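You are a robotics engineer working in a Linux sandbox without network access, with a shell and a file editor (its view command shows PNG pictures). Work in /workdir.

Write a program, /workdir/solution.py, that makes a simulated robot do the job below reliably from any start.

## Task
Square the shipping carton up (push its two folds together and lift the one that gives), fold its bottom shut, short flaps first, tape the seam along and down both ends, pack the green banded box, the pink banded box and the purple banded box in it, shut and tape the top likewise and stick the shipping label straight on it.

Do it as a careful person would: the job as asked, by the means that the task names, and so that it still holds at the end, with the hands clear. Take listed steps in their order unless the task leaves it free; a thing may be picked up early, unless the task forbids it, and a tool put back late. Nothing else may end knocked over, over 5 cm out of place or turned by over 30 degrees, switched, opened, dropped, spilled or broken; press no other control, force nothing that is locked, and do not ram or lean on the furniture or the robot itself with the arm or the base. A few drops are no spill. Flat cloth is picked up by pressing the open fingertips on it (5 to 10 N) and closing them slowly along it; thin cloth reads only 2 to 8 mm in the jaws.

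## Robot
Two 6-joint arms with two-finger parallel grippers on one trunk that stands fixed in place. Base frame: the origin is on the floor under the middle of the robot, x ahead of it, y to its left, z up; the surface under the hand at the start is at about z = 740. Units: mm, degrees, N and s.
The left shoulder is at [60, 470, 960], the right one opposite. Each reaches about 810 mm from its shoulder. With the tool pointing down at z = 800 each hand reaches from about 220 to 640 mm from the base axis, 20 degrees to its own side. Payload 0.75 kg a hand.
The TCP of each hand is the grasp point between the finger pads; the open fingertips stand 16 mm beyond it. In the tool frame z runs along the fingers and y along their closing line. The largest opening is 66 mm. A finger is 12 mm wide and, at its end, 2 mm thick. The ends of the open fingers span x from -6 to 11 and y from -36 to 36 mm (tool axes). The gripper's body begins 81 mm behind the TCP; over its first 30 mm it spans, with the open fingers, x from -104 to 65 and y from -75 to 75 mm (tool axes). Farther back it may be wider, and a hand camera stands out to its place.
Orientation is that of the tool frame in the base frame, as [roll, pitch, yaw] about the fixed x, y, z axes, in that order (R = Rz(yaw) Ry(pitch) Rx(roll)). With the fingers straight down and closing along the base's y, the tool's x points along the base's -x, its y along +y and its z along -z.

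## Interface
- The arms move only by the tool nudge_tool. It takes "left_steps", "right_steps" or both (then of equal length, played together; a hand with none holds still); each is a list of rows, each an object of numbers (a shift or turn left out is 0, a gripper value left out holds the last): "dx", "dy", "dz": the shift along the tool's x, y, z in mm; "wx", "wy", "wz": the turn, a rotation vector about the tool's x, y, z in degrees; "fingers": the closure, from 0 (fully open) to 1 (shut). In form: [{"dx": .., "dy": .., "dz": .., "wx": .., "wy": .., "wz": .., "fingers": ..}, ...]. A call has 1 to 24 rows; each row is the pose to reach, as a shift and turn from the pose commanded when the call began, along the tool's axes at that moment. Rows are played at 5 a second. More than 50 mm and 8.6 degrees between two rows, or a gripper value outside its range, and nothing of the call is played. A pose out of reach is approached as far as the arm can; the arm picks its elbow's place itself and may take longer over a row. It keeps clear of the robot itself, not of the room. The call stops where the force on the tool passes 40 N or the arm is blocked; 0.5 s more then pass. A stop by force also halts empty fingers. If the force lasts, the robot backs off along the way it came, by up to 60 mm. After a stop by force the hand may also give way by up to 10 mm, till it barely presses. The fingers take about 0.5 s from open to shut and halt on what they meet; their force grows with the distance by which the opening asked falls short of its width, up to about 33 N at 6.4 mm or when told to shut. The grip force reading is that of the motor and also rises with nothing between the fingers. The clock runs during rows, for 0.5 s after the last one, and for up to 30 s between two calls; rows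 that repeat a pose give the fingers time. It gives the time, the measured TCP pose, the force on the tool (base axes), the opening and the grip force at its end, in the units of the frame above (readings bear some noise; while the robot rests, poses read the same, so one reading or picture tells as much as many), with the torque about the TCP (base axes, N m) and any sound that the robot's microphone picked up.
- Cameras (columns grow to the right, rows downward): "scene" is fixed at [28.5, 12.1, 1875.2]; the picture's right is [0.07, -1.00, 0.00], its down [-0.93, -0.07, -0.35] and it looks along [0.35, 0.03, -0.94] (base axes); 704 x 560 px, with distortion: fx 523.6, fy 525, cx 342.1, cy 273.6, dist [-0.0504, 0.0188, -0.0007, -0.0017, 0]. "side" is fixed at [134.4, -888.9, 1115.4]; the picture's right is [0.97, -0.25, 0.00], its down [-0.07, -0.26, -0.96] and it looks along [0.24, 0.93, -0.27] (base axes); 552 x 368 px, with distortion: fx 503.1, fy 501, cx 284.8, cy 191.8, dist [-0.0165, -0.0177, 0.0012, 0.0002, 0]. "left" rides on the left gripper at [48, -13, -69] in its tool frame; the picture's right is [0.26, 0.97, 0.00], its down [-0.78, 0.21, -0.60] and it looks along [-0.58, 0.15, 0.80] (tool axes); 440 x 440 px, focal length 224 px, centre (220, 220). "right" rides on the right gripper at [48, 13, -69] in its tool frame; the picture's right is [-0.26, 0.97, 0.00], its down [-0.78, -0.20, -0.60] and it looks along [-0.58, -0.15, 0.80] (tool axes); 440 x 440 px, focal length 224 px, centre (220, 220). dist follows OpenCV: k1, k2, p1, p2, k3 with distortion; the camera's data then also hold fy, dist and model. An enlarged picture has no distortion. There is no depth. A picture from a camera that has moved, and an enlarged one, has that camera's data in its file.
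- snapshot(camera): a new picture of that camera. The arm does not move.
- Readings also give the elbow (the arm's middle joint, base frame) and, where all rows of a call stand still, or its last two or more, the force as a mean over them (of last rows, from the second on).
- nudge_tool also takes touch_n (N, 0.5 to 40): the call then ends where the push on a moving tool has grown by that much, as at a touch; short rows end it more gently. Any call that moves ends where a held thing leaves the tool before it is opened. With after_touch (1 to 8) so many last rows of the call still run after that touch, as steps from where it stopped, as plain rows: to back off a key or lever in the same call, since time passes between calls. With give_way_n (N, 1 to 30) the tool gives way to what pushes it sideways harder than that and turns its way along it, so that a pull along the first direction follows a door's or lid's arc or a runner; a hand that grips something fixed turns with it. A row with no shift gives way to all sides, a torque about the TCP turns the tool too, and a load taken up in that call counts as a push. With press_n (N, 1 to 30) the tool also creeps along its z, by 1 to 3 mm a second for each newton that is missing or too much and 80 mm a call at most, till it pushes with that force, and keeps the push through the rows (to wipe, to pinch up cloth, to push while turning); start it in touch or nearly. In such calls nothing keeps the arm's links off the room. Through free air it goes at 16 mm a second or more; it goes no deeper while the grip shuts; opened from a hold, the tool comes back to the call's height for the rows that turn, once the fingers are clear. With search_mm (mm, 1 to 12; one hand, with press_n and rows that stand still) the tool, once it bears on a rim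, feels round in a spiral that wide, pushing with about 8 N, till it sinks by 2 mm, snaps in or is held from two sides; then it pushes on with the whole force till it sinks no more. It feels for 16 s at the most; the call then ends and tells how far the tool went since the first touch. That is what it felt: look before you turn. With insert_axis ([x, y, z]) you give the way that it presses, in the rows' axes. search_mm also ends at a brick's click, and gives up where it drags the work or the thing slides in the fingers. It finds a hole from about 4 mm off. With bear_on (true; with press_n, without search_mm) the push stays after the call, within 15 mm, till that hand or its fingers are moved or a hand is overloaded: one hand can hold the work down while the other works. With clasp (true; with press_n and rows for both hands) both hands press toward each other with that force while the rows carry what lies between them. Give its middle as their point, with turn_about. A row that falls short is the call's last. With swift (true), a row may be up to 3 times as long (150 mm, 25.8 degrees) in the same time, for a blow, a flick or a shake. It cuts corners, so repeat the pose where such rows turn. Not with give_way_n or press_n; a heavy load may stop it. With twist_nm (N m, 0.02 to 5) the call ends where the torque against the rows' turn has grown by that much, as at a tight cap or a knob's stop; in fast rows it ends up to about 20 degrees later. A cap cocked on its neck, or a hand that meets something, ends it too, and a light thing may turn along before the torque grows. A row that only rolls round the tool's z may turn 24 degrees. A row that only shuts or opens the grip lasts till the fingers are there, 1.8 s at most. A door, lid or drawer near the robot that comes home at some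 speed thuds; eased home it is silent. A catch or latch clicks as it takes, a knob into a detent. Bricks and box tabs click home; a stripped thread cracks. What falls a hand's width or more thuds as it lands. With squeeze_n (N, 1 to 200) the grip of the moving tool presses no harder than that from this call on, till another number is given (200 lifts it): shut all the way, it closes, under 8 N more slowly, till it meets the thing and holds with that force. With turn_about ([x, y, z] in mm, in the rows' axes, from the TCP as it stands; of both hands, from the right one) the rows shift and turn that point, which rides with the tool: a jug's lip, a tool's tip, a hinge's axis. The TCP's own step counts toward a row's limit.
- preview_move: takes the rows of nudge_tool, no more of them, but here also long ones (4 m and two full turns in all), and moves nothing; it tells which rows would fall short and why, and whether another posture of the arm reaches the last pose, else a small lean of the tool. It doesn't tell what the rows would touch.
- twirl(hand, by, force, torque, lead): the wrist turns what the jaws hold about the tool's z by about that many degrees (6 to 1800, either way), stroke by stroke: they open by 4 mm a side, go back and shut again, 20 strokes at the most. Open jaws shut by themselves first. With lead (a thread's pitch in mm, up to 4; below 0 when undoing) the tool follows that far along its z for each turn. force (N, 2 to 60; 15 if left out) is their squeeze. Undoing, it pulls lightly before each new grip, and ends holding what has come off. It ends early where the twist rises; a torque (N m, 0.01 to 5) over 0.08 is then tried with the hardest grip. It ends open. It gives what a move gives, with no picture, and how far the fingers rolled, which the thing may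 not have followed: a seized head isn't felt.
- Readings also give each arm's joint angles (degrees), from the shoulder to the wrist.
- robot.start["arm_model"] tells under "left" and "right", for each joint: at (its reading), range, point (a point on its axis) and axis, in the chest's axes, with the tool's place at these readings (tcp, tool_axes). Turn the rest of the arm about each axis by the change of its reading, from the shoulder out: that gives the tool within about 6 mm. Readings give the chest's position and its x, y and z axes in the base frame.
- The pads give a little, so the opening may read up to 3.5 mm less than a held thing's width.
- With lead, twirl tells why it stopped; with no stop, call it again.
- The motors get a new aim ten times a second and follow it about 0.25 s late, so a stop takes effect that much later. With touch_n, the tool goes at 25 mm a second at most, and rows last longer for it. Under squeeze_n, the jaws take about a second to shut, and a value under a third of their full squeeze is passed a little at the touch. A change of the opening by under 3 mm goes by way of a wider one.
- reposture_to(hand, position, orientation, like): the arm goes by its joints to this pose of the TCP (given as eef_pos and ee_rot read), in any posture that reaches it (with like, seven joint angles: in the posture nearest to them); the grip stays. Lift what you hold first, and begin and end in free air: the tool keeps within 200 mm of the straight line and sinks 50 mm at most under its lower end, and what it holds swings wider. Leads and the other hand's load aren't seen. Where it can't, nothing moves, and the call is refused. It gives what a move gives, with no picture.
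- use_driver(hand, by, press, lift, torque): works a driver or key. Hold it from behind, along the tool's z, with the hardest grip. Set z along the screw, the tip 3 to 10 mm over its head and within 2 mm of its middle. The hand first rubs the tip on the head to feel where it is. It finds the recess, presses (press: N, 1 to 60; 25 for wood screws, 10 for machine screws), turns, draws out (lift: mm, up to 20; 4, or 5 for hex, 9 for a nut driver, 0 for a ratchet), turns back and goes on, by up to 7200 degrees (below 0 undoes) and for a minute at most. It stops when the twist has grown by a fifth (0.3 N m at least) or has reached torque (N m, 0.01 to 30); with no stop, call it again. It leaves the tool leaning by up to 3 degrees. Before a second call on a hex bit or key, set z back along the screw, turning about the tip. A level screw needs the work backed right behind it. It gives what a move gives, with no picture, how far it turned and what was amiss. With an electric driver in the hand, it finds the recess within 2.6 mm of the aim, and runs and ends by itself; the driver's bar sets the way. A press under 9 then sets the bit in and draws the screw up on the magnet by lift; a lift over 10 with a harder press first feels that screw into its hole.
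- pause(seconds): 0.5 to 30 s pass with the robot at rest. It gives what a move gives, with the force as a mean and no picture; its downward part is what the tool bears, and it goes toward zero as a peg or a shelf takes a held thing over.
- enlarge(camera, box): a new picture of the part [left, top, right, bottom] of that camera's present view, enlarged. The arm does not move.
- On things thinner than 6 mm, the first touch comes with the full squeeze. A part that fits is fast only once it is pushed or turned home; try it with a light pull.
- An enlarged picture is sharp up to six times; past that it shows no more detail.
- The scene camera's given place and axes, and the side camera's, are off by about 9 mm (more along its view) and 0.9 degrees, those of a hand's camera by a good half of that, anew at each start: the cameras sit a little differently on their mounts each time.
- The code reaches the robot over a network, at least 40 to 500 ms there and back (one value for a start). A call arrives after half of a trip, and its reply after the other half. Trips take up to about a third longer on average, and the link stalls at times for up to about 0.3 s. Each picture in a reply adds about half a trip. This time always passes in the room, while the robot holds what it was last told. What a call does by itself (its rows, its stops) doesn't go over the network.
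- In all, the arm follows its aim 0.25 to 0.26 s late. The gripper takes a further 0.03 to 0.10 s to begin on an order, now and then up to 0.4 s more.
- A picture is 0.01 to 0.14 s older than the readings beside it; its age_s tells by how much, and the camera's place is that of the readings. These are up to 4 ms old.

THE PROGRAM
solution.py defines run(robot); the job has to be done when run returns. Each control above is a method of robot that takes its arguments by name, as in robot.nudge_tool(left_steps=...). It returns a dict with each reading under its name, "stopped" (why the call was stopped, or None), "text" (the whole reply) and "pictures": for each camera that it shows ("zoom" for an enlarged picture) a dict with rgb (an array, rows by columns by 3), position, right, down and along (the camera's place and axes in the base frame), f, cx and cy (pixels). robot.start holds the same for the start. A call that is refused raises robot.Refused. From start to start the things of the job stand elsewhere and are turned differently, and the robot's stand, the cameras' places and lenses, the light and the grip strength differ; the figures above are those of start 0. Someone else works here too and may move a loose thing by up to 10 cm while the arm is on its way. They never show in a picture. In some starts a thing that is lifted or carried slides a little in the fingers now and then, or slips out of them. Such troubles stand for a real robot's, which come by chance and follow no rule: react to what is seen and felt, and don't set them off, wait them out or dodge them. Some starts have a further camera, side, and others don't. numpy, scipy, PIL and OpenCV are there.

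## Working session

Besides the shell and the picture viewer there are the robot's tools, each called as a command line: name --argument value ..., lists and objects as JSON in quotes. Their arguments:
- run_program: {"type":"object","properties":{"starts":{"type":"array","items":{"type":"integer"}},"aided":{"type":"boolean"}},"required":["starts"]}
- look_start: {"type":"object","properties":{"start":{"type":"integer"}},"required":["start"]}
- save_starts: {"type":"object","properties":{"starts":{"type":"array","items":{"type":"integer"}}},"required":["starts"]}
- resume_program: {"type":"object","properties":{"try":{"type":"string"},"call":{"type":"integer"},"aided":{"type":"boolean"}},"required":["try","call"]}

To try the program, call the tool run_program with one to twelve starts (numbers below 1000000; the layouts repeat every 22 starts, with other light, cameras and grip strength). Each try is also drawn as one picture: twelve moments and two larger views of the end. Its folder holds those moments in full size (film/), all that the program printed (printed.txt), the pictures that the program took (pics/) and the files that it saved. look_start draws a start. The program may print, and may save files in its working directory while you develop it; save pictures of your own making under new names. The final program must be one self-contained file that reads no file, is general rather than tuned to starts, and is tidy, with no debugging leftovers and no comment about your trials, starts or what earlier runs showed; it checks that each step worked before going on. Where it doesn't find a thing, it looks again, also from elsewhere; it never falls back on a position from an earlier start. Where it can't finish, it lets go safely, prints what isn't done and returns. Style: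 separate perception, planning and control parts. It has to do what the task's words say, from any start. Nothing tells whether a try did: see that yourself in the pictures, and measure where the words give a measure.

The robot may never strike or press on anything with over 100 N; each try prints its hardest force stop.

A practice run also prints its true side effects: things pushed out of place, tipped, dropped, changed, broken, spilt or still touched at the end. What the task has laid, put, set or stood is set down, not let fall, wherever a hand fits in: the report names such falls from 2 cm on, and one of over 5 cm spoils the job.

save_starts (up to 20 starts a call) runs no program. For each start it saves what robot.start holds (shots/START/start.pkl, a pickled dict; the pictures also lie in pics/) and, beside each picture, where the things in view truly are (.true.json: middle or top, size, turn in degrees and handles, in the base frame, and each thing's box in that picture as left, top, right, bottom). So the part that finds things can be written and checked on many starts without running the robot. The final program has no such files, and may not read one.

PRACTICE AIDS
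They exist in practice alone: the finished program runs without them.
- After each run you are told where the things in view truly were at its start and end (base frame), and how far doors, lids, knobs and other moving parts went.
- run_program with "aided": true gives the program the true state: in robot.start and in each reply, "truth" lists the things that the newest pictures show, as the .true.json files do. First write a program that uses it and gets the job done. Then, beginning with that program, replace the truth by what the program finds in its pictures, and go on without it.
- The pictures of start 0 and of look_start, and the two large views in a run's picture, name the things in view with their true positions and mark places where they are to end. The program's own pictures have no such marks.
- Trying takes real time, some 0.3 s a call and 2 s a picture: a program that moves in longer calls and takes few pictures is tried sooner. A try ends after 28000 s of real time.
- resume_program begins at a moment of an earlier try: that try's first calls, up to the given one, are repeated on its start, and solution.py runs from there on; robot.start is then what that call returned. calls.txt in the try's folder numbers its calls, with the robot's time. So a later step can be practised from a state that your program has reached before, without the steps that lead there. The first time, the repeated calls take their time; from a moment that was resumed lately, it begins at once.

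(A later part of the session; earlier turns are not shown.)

```bash
cd /workdir && ls && wc -l src/* && cat mk.sh sm.sh lg.sh && cat exp/dbg.py
```

```text
dry.py
exp
kin.py
lg.sh
lint.py
mk.sh
mm.py
mont.py
off.py
old
pics
pv.sh
runs
shots
sm.sh
solution.py
src
start0
sub.py
tmp
tr.py
  170 src/a_geometry.py
  121 src/b_things.py
  321 src/c_perception.py
  387 src/d_planning.py
  275 src/e_motion.py
  728 src/f_job.py
 2002 total
#!/bin/bash
# mk.sh "exp files" ["stages"] [run-dir-glob stage]... : several checkpoints may be embedded
cd /workdir; cat src/[a-y]_*.py exp/dbg.py $(for e in $1; do echo exp/$e.py; done) > solution.py
[ -n "$2" ] && echo "STAGES='$2'" >> solution.py
echo "RESUME=[]" >> solution.py; shift; shift
while [ -n "$1" ]; do for f in $(ls runs/$1*/ck_$2.txt); do echo "RESUME+=['$(cut -d' ' -f2 $f)']" >> solution.py; echo resume $(dirname $f) call $(cut -d' ' -f1 $f); done; shift; shift; done
python3 lint.py solution.py
#!/bin/bash
# sm.sh run-glob : compact summary
for d in runs/$1; do echo "-- $d"; grep ">>" $d/log.txt | sed 's/^>> *//; s/np.float64//g; s/\(\.[0-9][0-9]\)[0-9]\{3,\}/\1/g; s/  */ /g; s/\[ /[/g' | awk '/^====/{st=$2; next} /TROUBLE|SETBACK|!!|NOTE|^label|^packed|rise .*(18|20) /{printf "%s: %s\n", st, substr($0,1,110)}' | grep -v "${2:-XXXX}"; done
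#!/bin/bash
# lg.sh run-glob [from-pattern] [to-pattern] [all] : key lines (or all) of runs' logs
for d in runs/$1; do echo "-- $d"; sed -n "/${2:-====}/,/${3:-XXXX}/p" $d/log.txt | grep "${4:->>}" | sed 's/^>> *//; s/ q .*//; s/ w6[56]\..//; s/np.float64//g; s/\(\.[0-9]\)[0-9]\{3,\}/\1/g; s/  */ /g' | cut -c1-170; done

# ---- debugging aids (never in the final program)
import pickle, json, time, base64, io
np.set_printoptions(precision=1, suppress=True, linewidth=250)
_L = []
def log(*a):
    if not _L: _L.append(open('log.txt', 'w', buffering=1))
    print(*a, file=_L[0])
class Spy:
    def __init__(s, robot):
        s.r = robot; s.start = robot.start; s.Refused = robot.Refused; s.T = {}; s.fresh = set(); s.n = 0; s.pic=None
        s.cams = dict(robot.start.get('pictures', {})); s.note(robot.start)
    def note(s, r):
        if r.get('pictures'): s.fresh=set()
        for x in r.get('truth') or []:
            n = x['name'].replace('shipping ', '').replace('carton ', ''); s.T[n] = x; s.fresh.add(n)
        for k, c in r.get('pictures', {}).items(): s.cams[k] = s.pic = c
        return r
    def __getattr__(s, k):
        f = getattr(s.r, k)
        def g(**kw):
            s.n += 1
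            return s.note(f(**kw))
        return g
_play = Motion.play
def play(self, rows, free):
    want = {h: rows[h][-1].pose for h in rows}
    ok = _play(self, rows, free)
    for h in rows:
        a = self.arms[h]; t = want[h] @ vec(0, 0, TIP)
        log('  #%d t%.0f %s tip' % (self.robot.n, self.reply['time'], h[0]), *t.round().astype(int), 'err', *(a.tip - t).round(1), 'r%.1f' % a.pose.gap(want[h])[1], 'F', *a.force.round().astype(int), 'w%.1f' % a.width, 'q', *a.angles.round().astype(int))
    extra = [l[:170] for l in self.reply['text'].split('\n') if not l.startswith(('time', 'left_', 'right_', 'chest', 'right joints', 'left joints', 'truth', 'stops so far'))]
    if extra: log('     !!' if ok and 'heard' in extra[0] else '>>   !! #%d'%self.robot.n, extra)
    return ok
Motion.play = play
def true_box(T):
    th=[v['now'] if 'back' not in k else 180-v['now'] for k,v in T.items() if k.endswith('wall')]; th=np.mean(th) if th else 90
    u=vec(-cos(th),sin(th),0); A=vec(120,0,0)-82.5*u; B=A-[240,0,0]
    W={'front':((A+B)/2,-Y),'back':((A+B)/2+165*u,Y),'left':(A+82.5*u,vec(sin(th),cos(th),0)),'right':(B+82.5*u,-vec(sin(th),cos(th),0))}
    a,b=[],[]
    for w,(c,n) in W.items():
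        k='carton' if w=='front' else w+' wall'
        if k in T: a.append(c+1.75*n); b.append(T[k]['centre'])
        for e,s in (('top',1),('bottom',-1)):
            k='%s %s flap'%(w,e)
            if k in T:
                f=T[k]['now']; h=64.5 if w in('front','back') else 60.7
                a.append(c+s*h*Z+42*(s*Z*cos(f)-n*sin(f))+1.75*n); b.append(T[k]['centre'])
    if len(a)<4: return None,th
    a,b=np.array(a),np.array(b); R=Rotation.align_vectors(b-b.mean(0),a-a.mean(0))[0].as_matrix(); return Pose(b.mean(0)-R@a.mean(0),R),th
def tell(r):
    T={k:r.T[k] for k in r.fresh}; K,th=true_box(T); o=[]
    if K is not None: o+=[K.p,'az %.1f'%heading(K.R[:,0]),'up',(K.R[:,2]*100).round().astype(int),'th %.0f'%th,' '.join('%s=%.0f'%(k[:2]+k.split()[1][0].upper(),v['now']) for k,v in sorted(T.items(),key=lambda kv:kv[0].split()[1:2]+[kv[0]]) if 'flap' in k and abs(v['now'])>2)]
    return o
def _keep(f):
    def g(self,*a):
        v=f(self,*a); r=self.motion.robot; p=dict(r.pic); p['rgb']=cv2.imencode('.png',p['rgb'])[1]
        pickle.dump(dict(stage=NOW[0],kind=f.__name__,args=a,pic=p,cam=(v.camera.p,v.camera.R),hidden=cv2.imencode('.png',v.hidden)[1],T={k:r.T[k] for k in r.fresh},
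            arms={h:(x.angles,x.offset,x.width,x.pose.p,x.pose.R) for h,x in self.motion.arms.items()},mounts={h:(x.p,x.R) for h,x in self.mounts.items()}),open('view_%03d.pkl'%r.n,'wb'))
        if f.__name__=='scene' and r.fresh: log('>>     #%d true'%r.n,*tell(r))
        return v
    return g
Eyes.scene=_keep(Eyes.scene); Eyes.hand=_keep(Eyes.hand); NOW=['']
class Pk(pickle.Pickler):
    def persistent_id(s,o):
        if isinstance(o,Spy): return ('spy',0)
        if isinstance(o,View): return ('View',dict(o.__dict__,logs=None,hidden=o.hidden.shape))
        if not isinstance(o,type) and type(o).__name__ in globals() and globals()[type(o).__name__] is type(o) and type(o) is not Rotation: return (type(o).__name__,o.__dict__)
def dumps(o):
    b=io.BytesIO(); Pk(b).dump(o); return base64.b64encode(b.getvalue()).decode()
class Unp(pickle.Unpickler):
    def persistent_load(s,i):
        o=object.__new__(globals()[i[0]]); o.__dict__.update(i[1])
        if i[0]=='View': o.hidden=np.zeros(o.hidden,np.uint8)
        return o
def restore(r):
    name,n,arms,eyes,rest=min((Unp(io.BytesIO(base64.b64decode(c))).load() for c in RESUME),key=lambda c:sum(np.abs(c[2][h]['reading'].p-r.start[h+'_eef_pos']).sum() for h in HANDS)); r.n=n
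    job=object.__new__(Job); m=job.motion=Motion(r); job.left,job.right=m.left,m.right; job.eyes=object.__new__(Eyes); job.eyes.motion=m
    job.eyes.__dict__.update(eyes); job.__dict__.update(rest)
    if job.carton.roll: job.carton=SLEEVE
    for h in HANDS: m.arms[h].__dict__.update(arms[h])
    return job,name
def last(job):
    pose=job.find_carton(); job.eyes.scene(pose.p,170)
    job.motion.travel(left=pose@tip_at((160,20,70),aim(190,60))); job.eyes.hand("left"); job.rest()
    job.motion.travel(right=pose@tip_at((-170,30,90),aim(-40,70))); job.eyes.hand("right"); job.rest()
def stages(job): return dict(zip(ALL.split(),[s for _,s in job.steps()]+[lambda:last(job)]))
def run(robot):
    r=Spy(robot); todo=(STAGES or ALL).split()
    if RESUME: job,name=restore(r); todo=todo[todo.index(name)+1:]
    else: job=Job(r)
    for f in todo:
        log('>> ====',f,'#%d'%r.n,'t%.0f'%job.motion.reply['time']); NOW[0]=f
        e=job.persist(stages(job).get(f) or (lambda:globals()[f](job)),TRIES)
        if e: log('>> TROUBLE',e); print('TROUBLE in',f,e); break
        open('ck_%s.txt'%f,'w').write('%d %s'%(r.n,dumps((f,r.n,{h:a.__dict__ for h,a in job.motion.arms.items()},{k:v for k,v in job.eyes.__dict__.items() if k!='motion'},{k:v for k,v in job.__dict__.items() if k not in('motion','eyes','left','right')}))))
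ALL='calibrate stock square stand bottom seal flip green pink purple top seal2 label last'
STAGES=''; TRIES=3
```

```bash
cd /workdir && cat src/f_job.py
```

```text
# ---------------------------------------------------------------------------
# Control: the steps of the job
# ---------------------------------------------------------------------------
def named(pair):
    return dict(zip(HANDS, pair))


def shifted(pair, left, right):
    return pair[0].shifted(left), pair[1].shifted(right)


class Job:
    """What is known of the table, and the steps. Each step begins by looking, so that it can be tried again."""

    def __init__(self, robot):
        self.motion = Motion(robot)
        self.eyes = Eyes(self.motion)
        self.left, self.right = self.motion.left, self.motion.right
        self.carton, self.place = SLEEVE, None              # the carton's state, and its (x, y, azimuth, shear)
        self.things = {}                                    # the (x, y, azimuth) of what has yet to be handled
        self.squaring_spot, self.aside = None, 0.0
        self.gun_grip, self.face = None, None               # while the gun is held, and while it is at the carton
        self.held_box = None                                # its colour and the grip on it
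        self.holds_label = False

    def steps(self):
        return [("gauging the arms", self.calibrate),
                ("finding the boxes, the tape gun and the label", self.take_stock),
                ("squaring the carton up", self.square),
                ("standing it on end", self.stand),
                ("folding the bottom shut", self.fold_bottom),
                ("taping the bottom", self.seal),
                ("turning the carton over", self.turn_over),
                *[("packing the %s banded box" % colour, partial(self.pack, colour)) for colour in SLOTS],
                ("folding the top shut", self.fold_top),
                ("taping the top", self.seal),
                ("sticking the label on", self.label)]

    def persist(self, step, tries=4):
        """Try a step till it works, letting go after each setback; gives the last setback if it never does."""
        for _ in range(tries):
            try:
                return step()
            except (Trouble, self.motion.robot.Refused) as trouble:
                setback = str(trouble)
                log('>> SETBACK', setback)
            self.let_go()
        return setback

    def let_go(self):
        """Put back what is held and take the hands out of the way, as far as each of these can be done."""
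        for move in (self.leave_seam, self.put_gun_back, self.put_box_back, self.back_off, self.rest):
            try:
                move()
            except (Trouble, self.motion.robot.Refused) as trouble:
                print("While letting go:", trouble)

    def back_off(self):
        ways = {}
        for hand, arm in self.motion.arms.items():
            arm.load = 0.0
            back = arm.pose.shifted(arm.pose.R @ Z * -25 * (arm.tip[2] > 840))
            ways[hand] = [arm.pose, back, eased(hand, back.shifted(Z * np.clip(1070 - arm.tip[2], 0, 200)))]
        self.gun_grip = self.face = self.held_box = None
        self.motion.move(**ways, step=15, free=False)

    def rest(self):
        self.motion.travel(**REST)

    # -- Looking
    def calibrate(self):
        """Look at the flat carton from many sides to learn how the arms and cameras differ from their stated build."""
        motion, eyes = self.motion, self.eyes
        motion.travel(0, **REST)
        seen = locate_flat(eyes.scene((400, 40, TABLE), 420), (410, 40, 90), 190, 60)
        if not seen.sure(0.3):
            motion.travel(**TUCKED)
            seen = locate_flat(eyes.scene((400, 40, TABLE), 520), (410, 40, 90), 280, 88)
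            self.rest()
        if not seen.sure(0.3):
            raise Trouble("the flat carton is not to be seen")
        middle, shots = vec(*seen.numbers[:2], TABLE + 30), []
        for hand in HANDS:
            for *angles, distance in CALIBRATION_VIEWS[hand]:
                pose = looking_at(middle, aim(*angles), eyes.mounts[hand], distance)
                if motion.arms[hand].margin(pose) > 5:
                    motion.travel(**{hand: pose})
                    shots.append(HandShot(hand, eyes.hand(hand), motion.arms[hand].angles, eyes.mounts[hand]))
            motion.travel(**{hand: REST[hand]})
        scene = eyes.scene(middle, 280)
        again = locate_flat(scene, seen.numbers, 126, 32)
        if apart(again.numbers, seen.numbers) > 8:
            raise Trouble("the carton moved while it was looked at")
        flat, scene_error, errors, fitting = calibrate(scene, shots, again.numbers[:3])
        log('>> cal', flat, '%.2f'%fitting, len(shots))
        if fitting < 0.75:
            raise Trouble("the cameras do not agree")
        self.place, eyes.scene_error = np.r_[flat, FLAT_SHEAR], scene_error
        for hand, (base, offset, mount) in errors.items():
            motion.arms[hand].correct(base, offset)
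            eyes.mounts[hand] = nudged(eyes.mounts[hand], mount)

    def take_stock(self):
        self.survey(STRETCHES)
        self.squaring_spot, self.aside = squaring_place(obstacles(self.things))
        log('>> target', self.squaring_spot)

    def survey(self, names):
        """Find these things with the scene camera, or else with the nearer hand's camera from above."""
        def spot(name, view):
            seen = locate_thing(view, name, *STRETCHES[name], 48)
            log('>>     spot', name, seen.numbers, '%.2f %.2f' % (seen.in_sight, seen.fitting))
            if seen.sure():
                self.things[name] = seen.numbers
            return seen.sure()

        def middle(name):
            return vec(*STRETCHES[name][0][:2], 800)
        self.motion.travel(0, **TUCKED)
        views = {side: self.eyes.scene((470, side * 390, 790), 320) for side in {np.sign(middle(name)[1]) for name in names}}
        missing = [name for name in names if not spot(name, views[np.sign(middle(name)[1])])]
        self.rest()
        for name in missing:
            hand = "left" if name in SLOTS else "right"
            for azimuth in (-30, 0, -60):
                self.motion.travel(**{hand: looking_at(middle(name), aim(SIDE[hand] * azimuth, 50), self.eyes.mounts[hand], 330)})
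                if spot(name, self.eyes.hand(hand)):
                    break
            else:
                raise Trouble("the %s is not to be seen" % TITLES[name])
            self.rest()

    def home_in(self, hand, name, viewpoint):
        """Measure a thing's place with a hand's camera, and follow it if it is not where it was seen before."""
        for _ in range(4):
            before = self.things[name]
            self.motion.travel(**{hand: viewpoint(before)})
            seen = locate_thing(self.eyes.hand(hand), name, before, 42, 12)
            log('>>     homed', before, seen.numbers, '%.2f %.2f' % (seen.in_sight, seen.fitting))
            if seen.sure(0.3, 0.6):
                self.things[name] = seen.numbers
                if apart(seen.numbers, before) < 20:
                    return seen.numbers
            else:
                self.rest()
                self.survey([name])
        raise Trouble("the %s is not to be made out" % TITLES[name])

    def sight_carton(self, shift, turn, view=None):
        view = view or self.eyes.scene(self.carton.pose(self.place).p, 260 + shift)
        seen = locate_carton(view, self.carton, self.place, shift, turn)
        log('>>     seen', seen.numbers, '%.2f %.2f' % (seen.in_sight, seen.fitting))
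        return seen

    def find_carton(self):
        """Measure the carton's place, near where it was left or farther off, else from a hand; gives its frame."""
        def sightings():
            yield self.sight_carton(21, 8)
            yield self.sight_carton(126, 32)
            for hand, arm in self.motion.arms.items():
                if not arm.load and arm.goal.gap(REST[hand])[0] < 10:
                    yield self.sight_carton(126, 32, self.eyes.hand(hand))
        for seen in sightings():
            if seen.sure(0.3):
                self.place = seen.numbers
                return self.carton.pose(self.place)
        raise Trouble("the carton is not to be seen as it should be")

    def check_carton(self):
        """With the hands near it, make sure that the carton has not moved, unless they hide it; gives its frame."""
        seen = self.sight_carton(21, 4)
        if seen.in_sight > 0.3:
            if seen.fitting < 0.45 or apart(seen.numbers, self.place) > 18:
                raise Trouble("the carton has moved")
            if seen.sure(0.5, 0.7):
                self.place = seen.numbers
        return self.carton.pose(self.place)

    def close_on(self, approach):
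        """Take both hands along approach(frame of the carton), a list of pairs; gives the frame."""
        self.motion.travel(**named(approach(self.carton.pose(self.place))[0]))
        pose = self.check_carton()
        self.motion.together(approach(pose)[1:])
        self.motion.settle(HANDS, 2)
        return pose

    # -- Moving the carton
    def bring(self, target, within=22):
        """Find the carton and, if it is not there, take it to an (x, y, azimuth); gives its frame."""
        floppy = self.carton is not SLEEVE and self.carton.upper == self.carton.lower == OPEN
        move = self.drag if self.carton is SLEEVE else self.shift_sleeve if floppy else self.carry

        def off():
            return max(apart(self.place, target), floppy * 4 * abs(self.place[3] - 90))
        for _ in range(3):
            pose = self.find_carton()
            if off() < within:
                return pose
            move(target)
        pose = self.find_carton()
        if off() > within + 6:
            raise Trouble("the carton cannot be brought into place")
        return pose

    def drag(self, target):
        """Slide the flat carton. The touch on it shows the fingertips' true height, which pictures tell least well."""
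        motion = self.motion
        self.close_on(lambda _: [on_flat(self.place, lift=130), on_flat(self.place, lift=12)])
        for hand, shift in motion.bear(**named(on_flat(self.place, 7))).items():
            arm = motion.arms[hand]
            log('>> met', hand, shift[2])
            arm.correct(arm.base.shifted(-shift), arm.offset)
            self.eyes.mounts[hand] = self.eyes.mounts[hand].shifted(shift @ arm.pose.R)
        motion.together(dragging(self.place, target, obstacles(self.things), 6), step=10, free=False)
        self.place = np.r_[target, FLAT_SHEAR]
        motion.together([on_flat(target, 6), on_flat(target, lift=8)], step=4, free=False)
        motion.together([on_flat(target, lift=130)])

    def shift_sleeve(self, target):
        """Take the standing sleeve by its flaps to an (x, y, azimuth), and set it square there."""
        motion, carton = self.motion, self.carton
        self.close_on(lambda _: [round_flaps(carton, self.place, 46, lift) for lift in (60, 0)])
        start, self.place = self.place, np.r_[target, 90]
        motion.together([round_flaps(carton, start, 0)] * 5, free=False)
        log('>> flaps', self.left.width, self.right.width)
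        beyond = self.place + (0, 0, 0, 0.3 * (90 - start[3]))              # its folds spring back a little
        motion.together([round_flaps(carton, place, 0, 5) for place in np.linspace(start, beyond, 6)], step=10, turn=3, free=False)
        motion.wait(3)
        motion.together([round_flaps(carton, self.place, 0, -1)] * 3 + [round_flaps(carton, self.place, 46)] * 4, step=5, turn=3, free=False)
        motion.together([round_flaps(carton, self.place, 46, 70)], step=15)
        self.rest()

    def carry(self, target):
        """Take the standing carton between the fingertips to an (x, y, azimuth); with goods in, it is only eased along."""
        motion = self.motion
        force, lift, creep = (6, 10, 0.02) if all(colour in self.things for colour in SLOTS) else (9, 4, 0.09)
        pose = self.close_on(lambda pose: [carrying(pose, out=38, lift=55), carrying(pose, out=22)])
        beyond = creep * (target[2] - self.place[2])        # it turns a little less than the hands do
        self.place = np.r_[target, self.place[3]]
        end = self.carton.pose(self.place) @ Pose(R=rot_z(beyond))
        motion.together([carrying(pose), carrying(pose, force)], step=5, free=False)
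        motion.together([carrying(pose.toward(end, t), force, lift=lift) for t in np.linspace(0, 1, 5)],
                        step=10, turn=4, free=False)
        lags = np.zeros((2, 3))
        for _ in range(3):                                  # the soft arms trail where the carton rubs on the table
            errors = ([arm.error for arm in motion.arms.values()] + lags) @ np.outer(end.R[:, 1], end.R[:, 1])
            if np.abs(errors).max() < 4:
                break
            lags -= errors
            motion.together([shifted(carrying(end, force, lift=lift), *lags)], step=4, free=False)
        motion.together([shifted(carrying(end, force, lift=-3), *lags), carrying(end, lift=-3)], step=4, free=False)
        motion.together([carrying(end, out=25)], step=8, free=False)
        motion.together([carrying(end, out=38, lift=55)])
        self.rest()

    def turn(self, turn, after, target, force):
        """Turn the carton between the hands into another state and set it down at an (x, y, azimuth)."""
        motion = self.motion
        pose = self.close_on(lambda pose: [turn.hands(pose, 0, out=45, lift=110), turn.hands(pose, 0, out=22)])
        self.carton, self.place = after, np.r_[target, 180 - self.place[3]]
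        end = after.pose(self.place)
        motion.together([turn.hands(pose, 0), turn.hands(pose, 0, force)], step=5, free=False)
        motion.together(turn.path(pose, end, force), step=10, turn=5, free=False)
        motion.together([turn.hands(end, -1, force, lift=-3), turn.hands(end, -1, lift=-3)], step=4, free=False)
        motion.together([turn.hands(end, -1, out=25)], step=8, free=False)
        motion.together([turn.hands(end, -1, out=45, lift=130)])
        self.rest()

    def stand(self):
        if self.carton is SLEEVE:
            self.find_carton()
            self.turn(STAND_UP, Carton(OPEN, OPEN), FOLDING_PLACE, 7)
        self.find_carton()

    def turn_over(self):
        if self.carton.upper == SHUT:
            self.bring(TURNING_PLACE)
            self.turn(TURN_OVER, Carton(OPEN, SHUT), TURNED_PLACE, 8)
        self.find_carton()

    # -- Squaring
    def open_sleeve(self):
        """Push the folds together and raise the right one till the walls part."""
        motion, heights, bias = self.motion, Squaring.HEIGHTS, 0.0
        self.drag(self.squaring_spot)
        for _ in range(5):
            self.bring(self.squaring_spot, 13)
            self.close_on(lambda _: [Squaring(self.place, self.aside).at_folds({h: TABLE + z for h in HANDS}, 9)
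                                     for z in (140, 25)])
            plan = Squaring(self.place, self.aside)
            met = motion.bear(**named(plan.beside_folds(8)))
< truncated lines 294-426 >
...on_far_flap(pose, angle, 4.5) for angle in range(0, 91, 15)], step=8, free=False)
        self.crease_longs(pose, 10)

    # -- Taping
    def seal(self):
        """Tape the upper end's seam, and put the gun back."""
        self.bring(TAPING_PLACE, 13)
        self.take_gun()
        self.tape()
        self.leave_seam()
        self.put_gun_back()
        self.rest()

    def take_gun(self):
        motion, arm = self.motion, self.right
        for height in (170, 80):
            gun = gun_frame(self.home_in("right", "gun",
                                         lambda place: Stop((gun_frame(place) @ GUN_GRIP).shifted(Z * height), 0.3)))
        motion.move(right=(gun @ GUN_GRIP).shifted(Z * 50))
        motion.settle(["right"])
        motion.move(right=gun @ GUN_GRIP, step=10)
        width = motion.grip("right", 1)
        log('>> gun width', width, motion.reply['right_grip_force'])
        if not 16 < width < 28:
            motion.grip("right", 0.2)
            raise Trouble("the tape gun's handle was missed")
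        self.gun_grip = Pose(gun.inverse() @ arm.pose.p * (1, 0, 1) + Y * GUN_GRIP.p[1], GUN_GRIP.R)
        gun = arm.pose @ self.gun_grip.inverse()
        pivot, air = raising_gun(gun_frame((*gun.p[:2], heading(gun.R[:, 0]))), self.gun_grip)
        arm.load, arm.load_at = 2.0, np.zeros(3)
        motion.move(right=pivot, step=12, turn=4, free=False)
        arm.load, arm.load_at = GUN_WEIGHT, self.gun_grip.inverse() @ GUN_CENTRE
        motion.move(right=air, step=15, turn=5)

    def put_gun_back(self):
        motion, arm = self.motion, self.right
        if self.gun_grip is None or arm.width < 12:
            return
        pivot, air = raising_gun(gun_frame(self.things["gun"]), self.gun_grip, 4)
        motion.move(right=[air, pivot[-1].shifted(Z * 8)], step=15, turn=5)
        motion.settle(["right"], 3)
        arm.load, arm.load_at = 2.0, np.zeros(3)
        motion.move(right=pivot[::-1], step=12, turn=4, free=False)
        arm.load, self.gun_grip = 0.0, None
        motion.move(right=[pivot[0].shifted(Z * -2)] * 2, free=False)
        motion.grip("right", 0.2)
        motion.move(right=[pivot[0].shifted(Z * 40), pivot[0].shifted(Z * 150)], step=15)

    def roll(self, *stops, step=5):
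        self.motion.move(right=list(stops), step=step, turn=4, free=False)
        if self.right.width < 12:
            raise Trouble("the tape gun slipped out of the fingers")

    def lay_tape(self, face, start, end, out=None):
        """Roll along a face, again and harder till the tape is heard to take; gives how far out the face was met.

        `out` is given where the roller is on the face already.
        """
        motion, first, self.face = self.motion, len(self.motion.sounds), face
        for again, force in enumerate(face.forces):
            if out is None:
                self.roll(face.roller(start, 15))
                motion.settle(["right"], 2.5, 3)
                out = 0.0
            out += motion.bear(2 if face.side else 1, right=face.roller(start, out, force))["right"] @ face.normal
            if face.side > 0:
                self.roll(face.roller(start - 22, out, force), step=3)
            if self.right.error[2] > 20:                    # caught on the rim
                start, left_at = start - 10, start
            else:
                self.roll(face.roller(end, out, force), step=3 if face.side else 5)
                left_at, rips = end, motion.sounds[first:].count("rip")
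                log('>> tape', face.side, end, 'out %.0f' % out, self.right.error @ face.pose.R, self.right.width, ''.join(s[0] for s in motion.sounds[first:]))
                if rips >= 2 or (rips and again and not face.side):
                    return out
            self.roll(face.roller(left_at, 15))
            out = None
        raise Trouble("the tape does not take")

    def tape(self):
        """Roll the tape up one end, along the seam and down the other end while the left hand holds the flaps down."""
        motion, pose = self.motion, self.find_carton()
        if apart(self.place, TAPING_PLACE) > 22:
            raise Trouble("the carton has moved")

        def gun_at(*where, **aside):
            return rolling(pose, self.gun_grip, *where, **aside)
        motion.move(right=gun_at(-195, 80, -10, y=60), step=15, turn=5)
        self.face = Face(pose, self.gun_grip, -1)
        motion.travel(left=astride_seam(pose, 95))
        pose = self.check_carton()
        motion.settle(["left"], 2)
        motion.move(left=[astride_seam(pose, 32, 3), astride_seam(pose, 3, 8)], step=8, free=False)
        top = motion.bear(left=astride_seam(pose, 0, 18))["left"][2]
        log('>> top', top)
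        if top > 15:
            raise Trouble("the flaps do not lie flat")
        first, lid, last = (Face(pose, self.gun_grip, side) for side in (-1, 0, 1))
        motion.move(right=[gun_at(-165, 40, -30), first.roller(13, 15)], step=15, turn=5)
        self.lay_tape(first, 13, 58)
        self.roll(first.roller(62, 2), gun_at(-136, 83, -45), lid.roller(-104, 10), step=4)
        out = motion.bear(1, right=lid.roller(-104, 2, lid.forces[0]))["right"][2] + 2
        out = self.lay_tape(lid, -104, -55, out)
        self.carton = Carton(SHUT, self.carton.lower)
        motion.move(left=[astride_seam(pose, top), astride_seam(pose, 40), beside_seam(pose, 31)], free=False)
        motion.bear(left=beside_seam(pose, top, 18))
        for start, end in ((-55, 0), (0, 56), (56, 112)):
            out = self.lay_tape(lid, start, end, out)
        self.roll(lid.roller(116, out + 2), gun_at(126, ON_TOP + out + 4, 45), gun_at(146, ON_TOP + out, 62),
                  last.roller(62, 15))
        self.lay_tape(last, 49, 8)

    def leave_seam(self):
        """Lift the gun off the carton, which snaps the tape, and then the left hand."""
        motion, face = self.motion, self.face
        if face is None or self.right.width < 12:
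            return
        pose, roller, self.face = face.pose, self.right.aim, None
        off = Stop(roller.pose.shifted(face.normal * 24 + Z * 8), at=roller.at)
        x = (pose.inverse() @ (off.pose @ off.at))[0]
        self.roll(off, rolling(pose, self.gun_grip, x, 120, np.interp(x, (-160, 160), (-20, 30))), step=10)
        motion.move(right=rolling(pose, self.gun_grip, min(x, -60), 120, -3))
        motion.move(left=[self.left.pose, self.left.pose.shifted(Z * 70)], free=False)
        motion.travel(left=REST["left"])
        motion.move(right=rolling(pose, self.gun_grip, -195, 120, -10, 40), step=15, turn=5)

    # -- Packing
    def pack(self, colour):
        if colour in self.things:
            self.bring(PACKING_PLACE, 26)
            self.take_box(colour)
            self.lower_box(SLOTS[colour])
            del self.things[colour]
            self.motion.travel(left=REST["left"])
        pose = self.find_carton()
        seen = locate_packed_box(self.eyes.scene(pose.p, 220), pose @ slot_frame(SLOTS[colour], 15))
        log('>> packed', pose.inverse() @ vec(*seen.numbers[:2], 0), '%.2f %.2f' % (seen.in_sight, seen.fitting))
        if not seen.sure(0.3, 0.5):
            raise Trouble("the %s does not stand in the carton" % TITLES[colour])

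    def take_box(self, colour):
        motion, arm = self.motion, self.left
        place = self.home_in("left", colour, lambda place: Stop(over_box(place, 70), 0))
        grasp = box_grasp(box_frame(place))
        motion.move(left=grasp.shifted((Z - grasp.R @ Y * grasp.R[2, 1]) * 35))
        motion.settle(["left"])
        motion.move(left=grasp, step=8)
        motion.settle(["left"], 2, 1)
        width = motion.grip("left", 1)
        log('>> box width', width, motion.reply['left_grip_force'])
        if not 48 < width < 60:
            motion.grip("left", 0)
            raise Trouble("the %s was missed" % TITLES[colour])
        self.held_box = colour, BOX_GRIP
        arm.load, arm.load_at = BOX_WEIGHT, BOX_GRIP.inverse() @ (Z * BOX[2] / 2)
        motion.move(left=[over_box(place, 20), over_box(place, 135)], step=20, free=False)

    def check_box(self):
        """Measure how the box sits in the fingers now; gives the grip."""
        colour, grip = self.held_box
        seen = locate_held_box(self.eyes.hand("left"), self.left.pose, grip)
        log('>> held', seen.numbers, '%.2f %.2f' % (seen.in_sight, seen.fitting))
        if self.left.width < 45:
            raise Trouble("the %s slipped out of the fingers" % TITLES[colour])
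        if seen.sure(0.25, 0.6):
            self.held_box = colour, slid(grip, seen.numbers)
        return self.held_box[1]

    def lower_box(self, slot):
        """Take the box past the flaps into its slot, looking at it on the way, and lift it again if it catches."""
        motion, arm, pose = self.motion, self.left, self.find_carton()
        if apart(self.place, PACKING_PLACE) > 36:
            raise Trouble("the carton has moved")

        def at(*where, **how):
            return in_slot(pose, self.held_box[1], slot, *where, **how)
        motion.move(left=[Pose(OVER_THE_TABLE, at(0).R), at(224, 15, 12, 0)], turn=8)
        pose = self.check_carton()
        self.check_box()
        motion.move(left=at(222, 15, 12, 0))
        motion.settle(["left"], 2)
        motion.move(left=[at(190, 15, 12, 0), at(185, 15, -6, 0), at(178, 0, -6, 0)], step=8, turn=4, free=False)
        for height, tilt in ((135, 10), (85, 15), (12, 15)):
            self.check_box()
            motion.move(left=at(height, tilt=tilt), step=12, free=False)
            log('>> down', height, arm.error)
            if arm.error[2] > 8:
                raise Trouble("the box catches on the carton")
        self.check_box()
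        self.release_box(at(-3))
        back = arm.goal.shifted(arm.goal.R @ Z * -30)
        motion.move(left=[back, back.shifted(Z * 120)], step=12)

    def release_box(self, pose):
        self.left.load = 0.0
        self.motion.move(left=[pose] * 2, step=5, free=False)
        self.motion.grip("left", 0)
        self.held_box = None

    def put_box_back(self):
        motion, arm = self.motion, self.left
        if self.held_box is None or arm.width < 45:
            return
        colour, grip = self.held_box
        place = self.things[colour]
        if np.linalg.norm(arm.pose.p[:2] - place[:2]) > 60:
            upright = level(0, 0, 0, heading(arm.pose.R[:2, 1]) - 90).R @ grip.R
            motion.move(left=[Pose((*arm.pose.p[:2], max(arm.pose.p[2], OVER_THE_TABLE[2])), upright),
                              Pose(OVER_THE_TABLE, upright), over_box(place, 135)], step=12, free=False)
        grasp = box_grasp(box_frame(place)) @ BOX_GRIP.inverse() @ self.check_box()
        motion.move(left=grasp.shifted(Z * 15), step=15)
        self.release_box(grasp.shifted(Z * -3))
        motion.move(left=over_box(place, 70), step=12)

    # -- Labelling
    def label(self):
        if "label" in self.things:
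            if not self.holds_label:
                self.bring(TAPING_PLACE, 35)
                self.take_label()
            self.stick_label()
        spot = self.find_carton() @ LABEL_PLACE
        wanted = vec(*spot.p[:2], heading(spot.R[:, 0]))
        seen = locate(self.eyes.scene(spot.p, 150), standing_on(spot.p[2], LABEL_FACE), wanted, (20, 20, 10), 42, 24, BLUE)
        log('>> label', spot.inverse() @ vec(*seen.numbers[:2], spot.p[2]), seen.numbers[2] - wanted[2], '%.2f %.2f' % (seen.in_sight, seen.fitting))
        if not seen.sure():
            raise Trouble("the label is not on the carton")
        if abs(seen.numbers[2] - wanted[2]) > 5:
            raise Trouble("the label sits askew")

    def take_label(self):
        motion = self.motion
        label = label_frame(self.home_in("right", "label",
                                         lambda place: Stop(label_frame(place) @ tip_at((-20, 0, 90), aim(0, 70, 90)), 0.45)))
        pinch = pinching(label, PINCH, 0, 34, 36).pose
        before = pinch.shifted(label.R @ vec(-26, 0, 9))
        motion.travel(right=before.shifted(label.R @ vec(20, 0, 70)))
        motion.move(right=before)
        motion.settle(["right"])
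        motion.move(right=pinch, step=8)
        motion.settle(["right"])
        motion.grip("right", 1)
        motion.move(right=[pinch.shifted(Z * 35), pinch.shifted(vec(-20, 0, 100))], step=6, free=False)
        self.holds_label = True
        motion.travel(right=tip_at((450, -380, 1010), aim(14, 65, 90)))

    def check_label(self):
        """Measure how the label sits in the fingers, unless the arm hides it."""
        frame = self.right.pose @ pinching(Pose(), PINCH, 0, 0, 0).pose.inverse()
        seen = locate_held_label(self.eyes.scene(frame.p, 130), frame)
        log('>> label held', seen.numbers, '%.2f %.2f' % (seen.in_sight, seen.fitting))
        if seen.sure(0.4):
            return seen.numbers[:3]
        if seen.in_sight > 0.6:
            self.holds_label = False
            raise Trouble("the label is not in the fingers")
        return np.zeros(3)

    def stick_label(self):
        """Lay the label's free end down first, dab it, let go and dab the rest."""
        motion, slide = self.motion, np.zeros(3)

        def dab(x):
            motion.move(left=dabbing(spot, x, 12), step=10, free=False)
            motion.bear(left=dabbing(spot, x, 0, 6))

        def lift(x):
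            motion.move(left=[dabbing(spot, x, 0), dabbing(spot, x, 12)], step=8, free=False)
        motion.move(right=tip_at((450, -250, 1000), aim(80, 55, 90)), turn=8)
        for height in (110, 85):
            spot = self.find_carton() @ LABEL_PLACE
            motion.move(right=pinching(spot, -9, height, 32, 0, slide), turn=8)
            slide = self.check_label()
        motion.move(right=pinching(spot, -9, 82, 32, 0, slide))
        motion.settle(["right"])
        motion.move(right=[pinching(spot, *stop, 0, slide) for stop in ((-8, 58, 32), (-19, 42, 30), (-31, 22, 27), (-36, 8, 25))],
                    step=5, free=False)
        motion.travel(left=dabbing(spot, 44, 50))
        dab(44)
        lift(44)
        dab(11)
        del self.things["label"]
        motion.move(right=[pinching(spot, -36, 12, 25, 8, slide), pinching(spot, -36, 16, 25, 16, slide)], step=3, free=False)
        motion.move(right=pinching(spot, -89, 16, 25, 16, slide), step=4, free=False)
        motion.move(right=pinching(spot, -89, 30, 35, 16, slide).shifted(vec(0, -90, 70)))
        lift(11)
        for x in (-16, -44):
            dab(x)
            lift(x)
        motion.move(left=dabbing(spot, -44, 70))
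        self.rest()


def run(robot):
    job = Job(robot)
    steps = job.steps()
    for index, (words, step) in enumerate(steps):
        setback = job.persist(step)
        if setback:
            print("Stopped while %s: %s." % (words, setback))
            print("Not done: %s." % "; ".join(words for words, _ in steps[index:]))
            return
    print("The carton is packed, taped and labelled.")
```

```bash
cd /workdir && ./mk.sh "" && sed -n 280,430p src/f_job.py
```

```text
            self.turn(TURN_OVER, Carton(OPEN, SHUT), TURNED_PLACE, 8)
        self.find_carton()

    # -- Squaring
    def open_sleeve(self):
        """Push the folds together and raise the right one till the walls part."""
        motion, heights, bias = self.motion, Squaring.HEIGHTS, 0.0
        self.drag(self.squaring_spot)
        for _ in range(5):
            self.bring(self.squaring_spot, 13)
            self.close_on(lambda _: [Squaring(self.place, self.aside).at_folds({h: TABLE + z for h in HANDS}, 9)
                                     for z in (140, 25)])
            plan = Squaring(self.place, self.aside)
            met = motion.bear(**named(plan.beside_folds(8)))
            log('>> table', *met.values())
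            table = {h: met[h][2] - (BOARDS - TABLE) * (met[h][2] > 3) for h in HANDS}
            wanted = {h: heights[h] + table[h] + bias * (h == "right") for h in HANDS}
            outcome = self.raise_fold(plan, wanted)
            if outcome == "open":
                return plan
            bias += -1.2 if outcome == "slipped" else 1.2
            motion.together([plan.at_folds(wanted, 0, 1, 12 * (outcome == "slipped"))], step=6, free=False)
            motion.together([plan.at_folds({h: TABLE + z for h in HANDS}, 9) for z in (25, 140)], step=10, free=False)
        raise Trouble("the carton does not open")

    def raise_fold(self, plan, wanted):
        motion, heights = self.motion, dict(wanted)
        for _ in range(3):
            motion.together([shifted(plan.at_folds(heights, 8), Z * 8, Z * 8), plan.at_folds(heights, 8),
                             plan.at_folds(heights, 0, 3)], step=4, free=False)
            errors = {h: motion.arms[h].tip[2] - wanted[h] for h in HANDS}
            log('>> height', wanted, errors)
            if abs(errors["right"]) < 0.8 and abs(errors["left"]) < 1.5:
                break
            heights = {h: heights[h] - errors[h] for h in HANDS}
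        for rise, force in ((0, 7), (20, 9), (45, 11), (70, 12), (70, 15), (90, 18), (100, 20)):
            motion.together([plan.at_folds(heights, 0, force, rise)], step=6, turn=3, free=False)
            span = np.linalg.norm(self.left.tip - self.right.tip)
            log('>> rise', rise, force, 'span %.1f' % span)
            if span < 400 - rise / 3:
                return "slipped"
            if span < 405 and rise >= 45:
                return "open"
        return "stiff"

    def square(self):
        """Open the sleeve and bend it past square for as long as it takes to stay so."""
        motion = self.motion
        self.find_carton()
        if self.place[3] > Squaring.SQUARE:
            return
        if self.place[3] < Squaring.PARTED:
            plan, start, seconds = self.open_sleeve(), 30, 28
        else:
            start, seconds = self.place[3], 14
            self.close_on(lambda _: [shifted(Squaring(self.place, 0).opened(start, 0, 20), Z * z, Z * z) for z in (130, 0)])
            plan = Squaring(self.place, 0)
        motion.together([plan.opened(*step) for step in ((35, 7), (44, 6), (53, 5), (62, 4), (75, 3), (90, 3)) if step[0] > start],
                        step=10, turn=4, free=False)
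        for _ in range(4):
            self.place = vec(*plan.end.p[:2], heading(plan.end.R[:, 0]), 86)
            motion.together([plan.opened(angle, 3) for angle in range(90, 141, 10)], step=10, turn=4, free=False)
            motion.wait(seconds)
            motion.together([plan.opened(angle, 2) for angle in (130, 120, 110, 100)]
                            + [plan.opened(92, 0), plan.opened(92, 0, 20)], step=10, turn=4, free=False)
            self.find_carton()
            seconds = 8
            if not 70 < self.place[3] < 87:
                break
        motion.together([shifted(plan.opened(92, 0, 30), Z * 170, Z * 40)], free=False)
        if self.place[3] <= Squaring.SQUARE:
            raise Trouble("the carton does not stay square")

    # -- Folding
    def fold_bottom(self):
        if self.carton.upper != SPRUNG:
            self.bring(FOLDING_PLACE, 26)
            self.fold_bottom_shorts()
            self.bring(FOLDING_PLACE, 30)
            self.fold_bottom_longs()
        self.find_carton()

    def fold_bottom_shorts(self):
        """Bend the short flaps of the empty carton so far in that they stay level."""
        motion = self.motion
        pose = self.close_on(lambda pose: [on_short_flaps(pose, 0, gap=gap) for gap in (75, 32)])
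        motion.together([on_short_flaps(pose, angle, np.interp(angle, (0, 90), (2, 4)))
                         for angle in np.linspace(0, 151, 11)], step=8, free=False)
        motion.wait(24)
        motion.together([on_short_flaps(pose, angle, 1, reach=34) for angle in (120, 100)]
                        + [on_short_flaps(pose, 70, reach=50), on_short_flaps(pose, 25, gap=30)], step=10, free=False)
        motion.together([on_short_flaps(pose, 10, gap=75)])
        self.carton, self.place[3] = Carton(SHORTS_IN, self.carton.lower), 90
        self.rest()

    def fold_bottom_longs(self):
        def approach(pose):
            pair, along = on_long_flaps(pose, 0, gap=30), pose.R @ X
            return [shifted(pair, along * 150, along * -190), pair]
        pose = self.close_on(approach)
        self.motion.together([on_long_flaps(pose, angle, 4.5) for angle in range(0, 91, 15)], step=8, free=False)
        self.crease_longs(pose, 18)

    def crease_longs(self, pose, seconds):
        """Keep the long flaps down so long that they stay well folded, and let go."""
        motion, along = self.motion, pose.R @ X
        motion.wait(seconds)
        clear = on_long_flaps(pose, 45, gap=30)
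        motion.together([on_long_flaps(pose, 80, 1), on_long_flaps(pose, 60, 1), on_long_flaps(pose, 45), clear],
                        step=10, free=False)
        motion.together([shifted(clear, along * 150 + Z * 30, along * -170 + Z * 30)])
        self.carton = Carton(SPRUNG, self.carton.lower)
        self.rest()

    def fold_top(self):
        if self.carton.upper != SPRUNG:
            self.bring(PACKING_PLACE, 30)
            self.fold_over_goods()
        self.find_carton()

    def fold_over_goods(self):
        """Over the goods the short flaps cannot be overbent, so they are held down till a long flap lies on them."""
        motion = self.motion

        def on_shorts(pose, angle, force=0.0, gap=0.0):
            return on_left_flap(pose, angle, force, gap), on_right_flap(pose, angle, force, gap)
        pose = self.close_on(lambda pose: [shifted(on_shorts(pose, 0, gap=35), Z * 60 + pose.R @ X * 30, Z * 60),
                                           on_shorts(pose, 0, gap=35)])
        along = pose.R @ X
        motion.together([on_shorts(pose, angle, 3) for angle in range(0, 61, 15)]
                        + [on_shorts(pose, *step) for step in ((75, 4), (96, 8), (98, 13))], step=8, free=False)
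        for roll, width, side_force in ((48, 66, 0), (62, 54, 5), (68, 44, 5), (70, 34, 4)):
            motion.move(left=on_left_flap(pose, 98, 13, 0, roll, width, side_force), step=6, turn=5, free=False)
        near = on_near_flap(pose, 45, gap=25)
        motion.move(right=[on_right_flap(pose, 94, gap=3), on_right_flap(pose, 94, gap=30).shifted(along * -90),
                           pose @ tip_at((-160, 60, 140), aim(0, 62)), near.shifted(along * -70), near], step=20, free=False)
        motion.move(right=on_near_flap(pose, 58, 4), step=6, free=False)
        loose = on_left_flap(pose, 96, 0, 2, 70, 60)
        back = loose.shifted(loose.pose.R @ Z * -45)
        motion.move(left=[on_left_flap(pose, 96, 0, 0, 70, 34), Stop(on_left_flap(pose, 96, 0, 0, 70, 46).pose)], step=8, free=False)
        motion.move(left=[on_left_flap(pose, 96, 0, 0, 70, 48), loose, back, back.shifted(along * 60)], step=8, free=False)
        motion.move(right=[on_near_flap(pose, *step) for step in ((65, 4.5), (75, 4.5), (90, 4.5), (90, 12))],
                    step=8, free=False)
        far = on_far_flap(pose, 0, gap=25)
        motion.move(left=[far.shifted(along * 150), far])
        motion.settle(["left"], 2)
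        motion.move(left=[on_far_flap(pose, angle, 4.5) for angle in range(0, 91, 15)], step=8, free=False)
        self.crease_longs(pose, 10)

    # -- Taping
    def seal(self):
```

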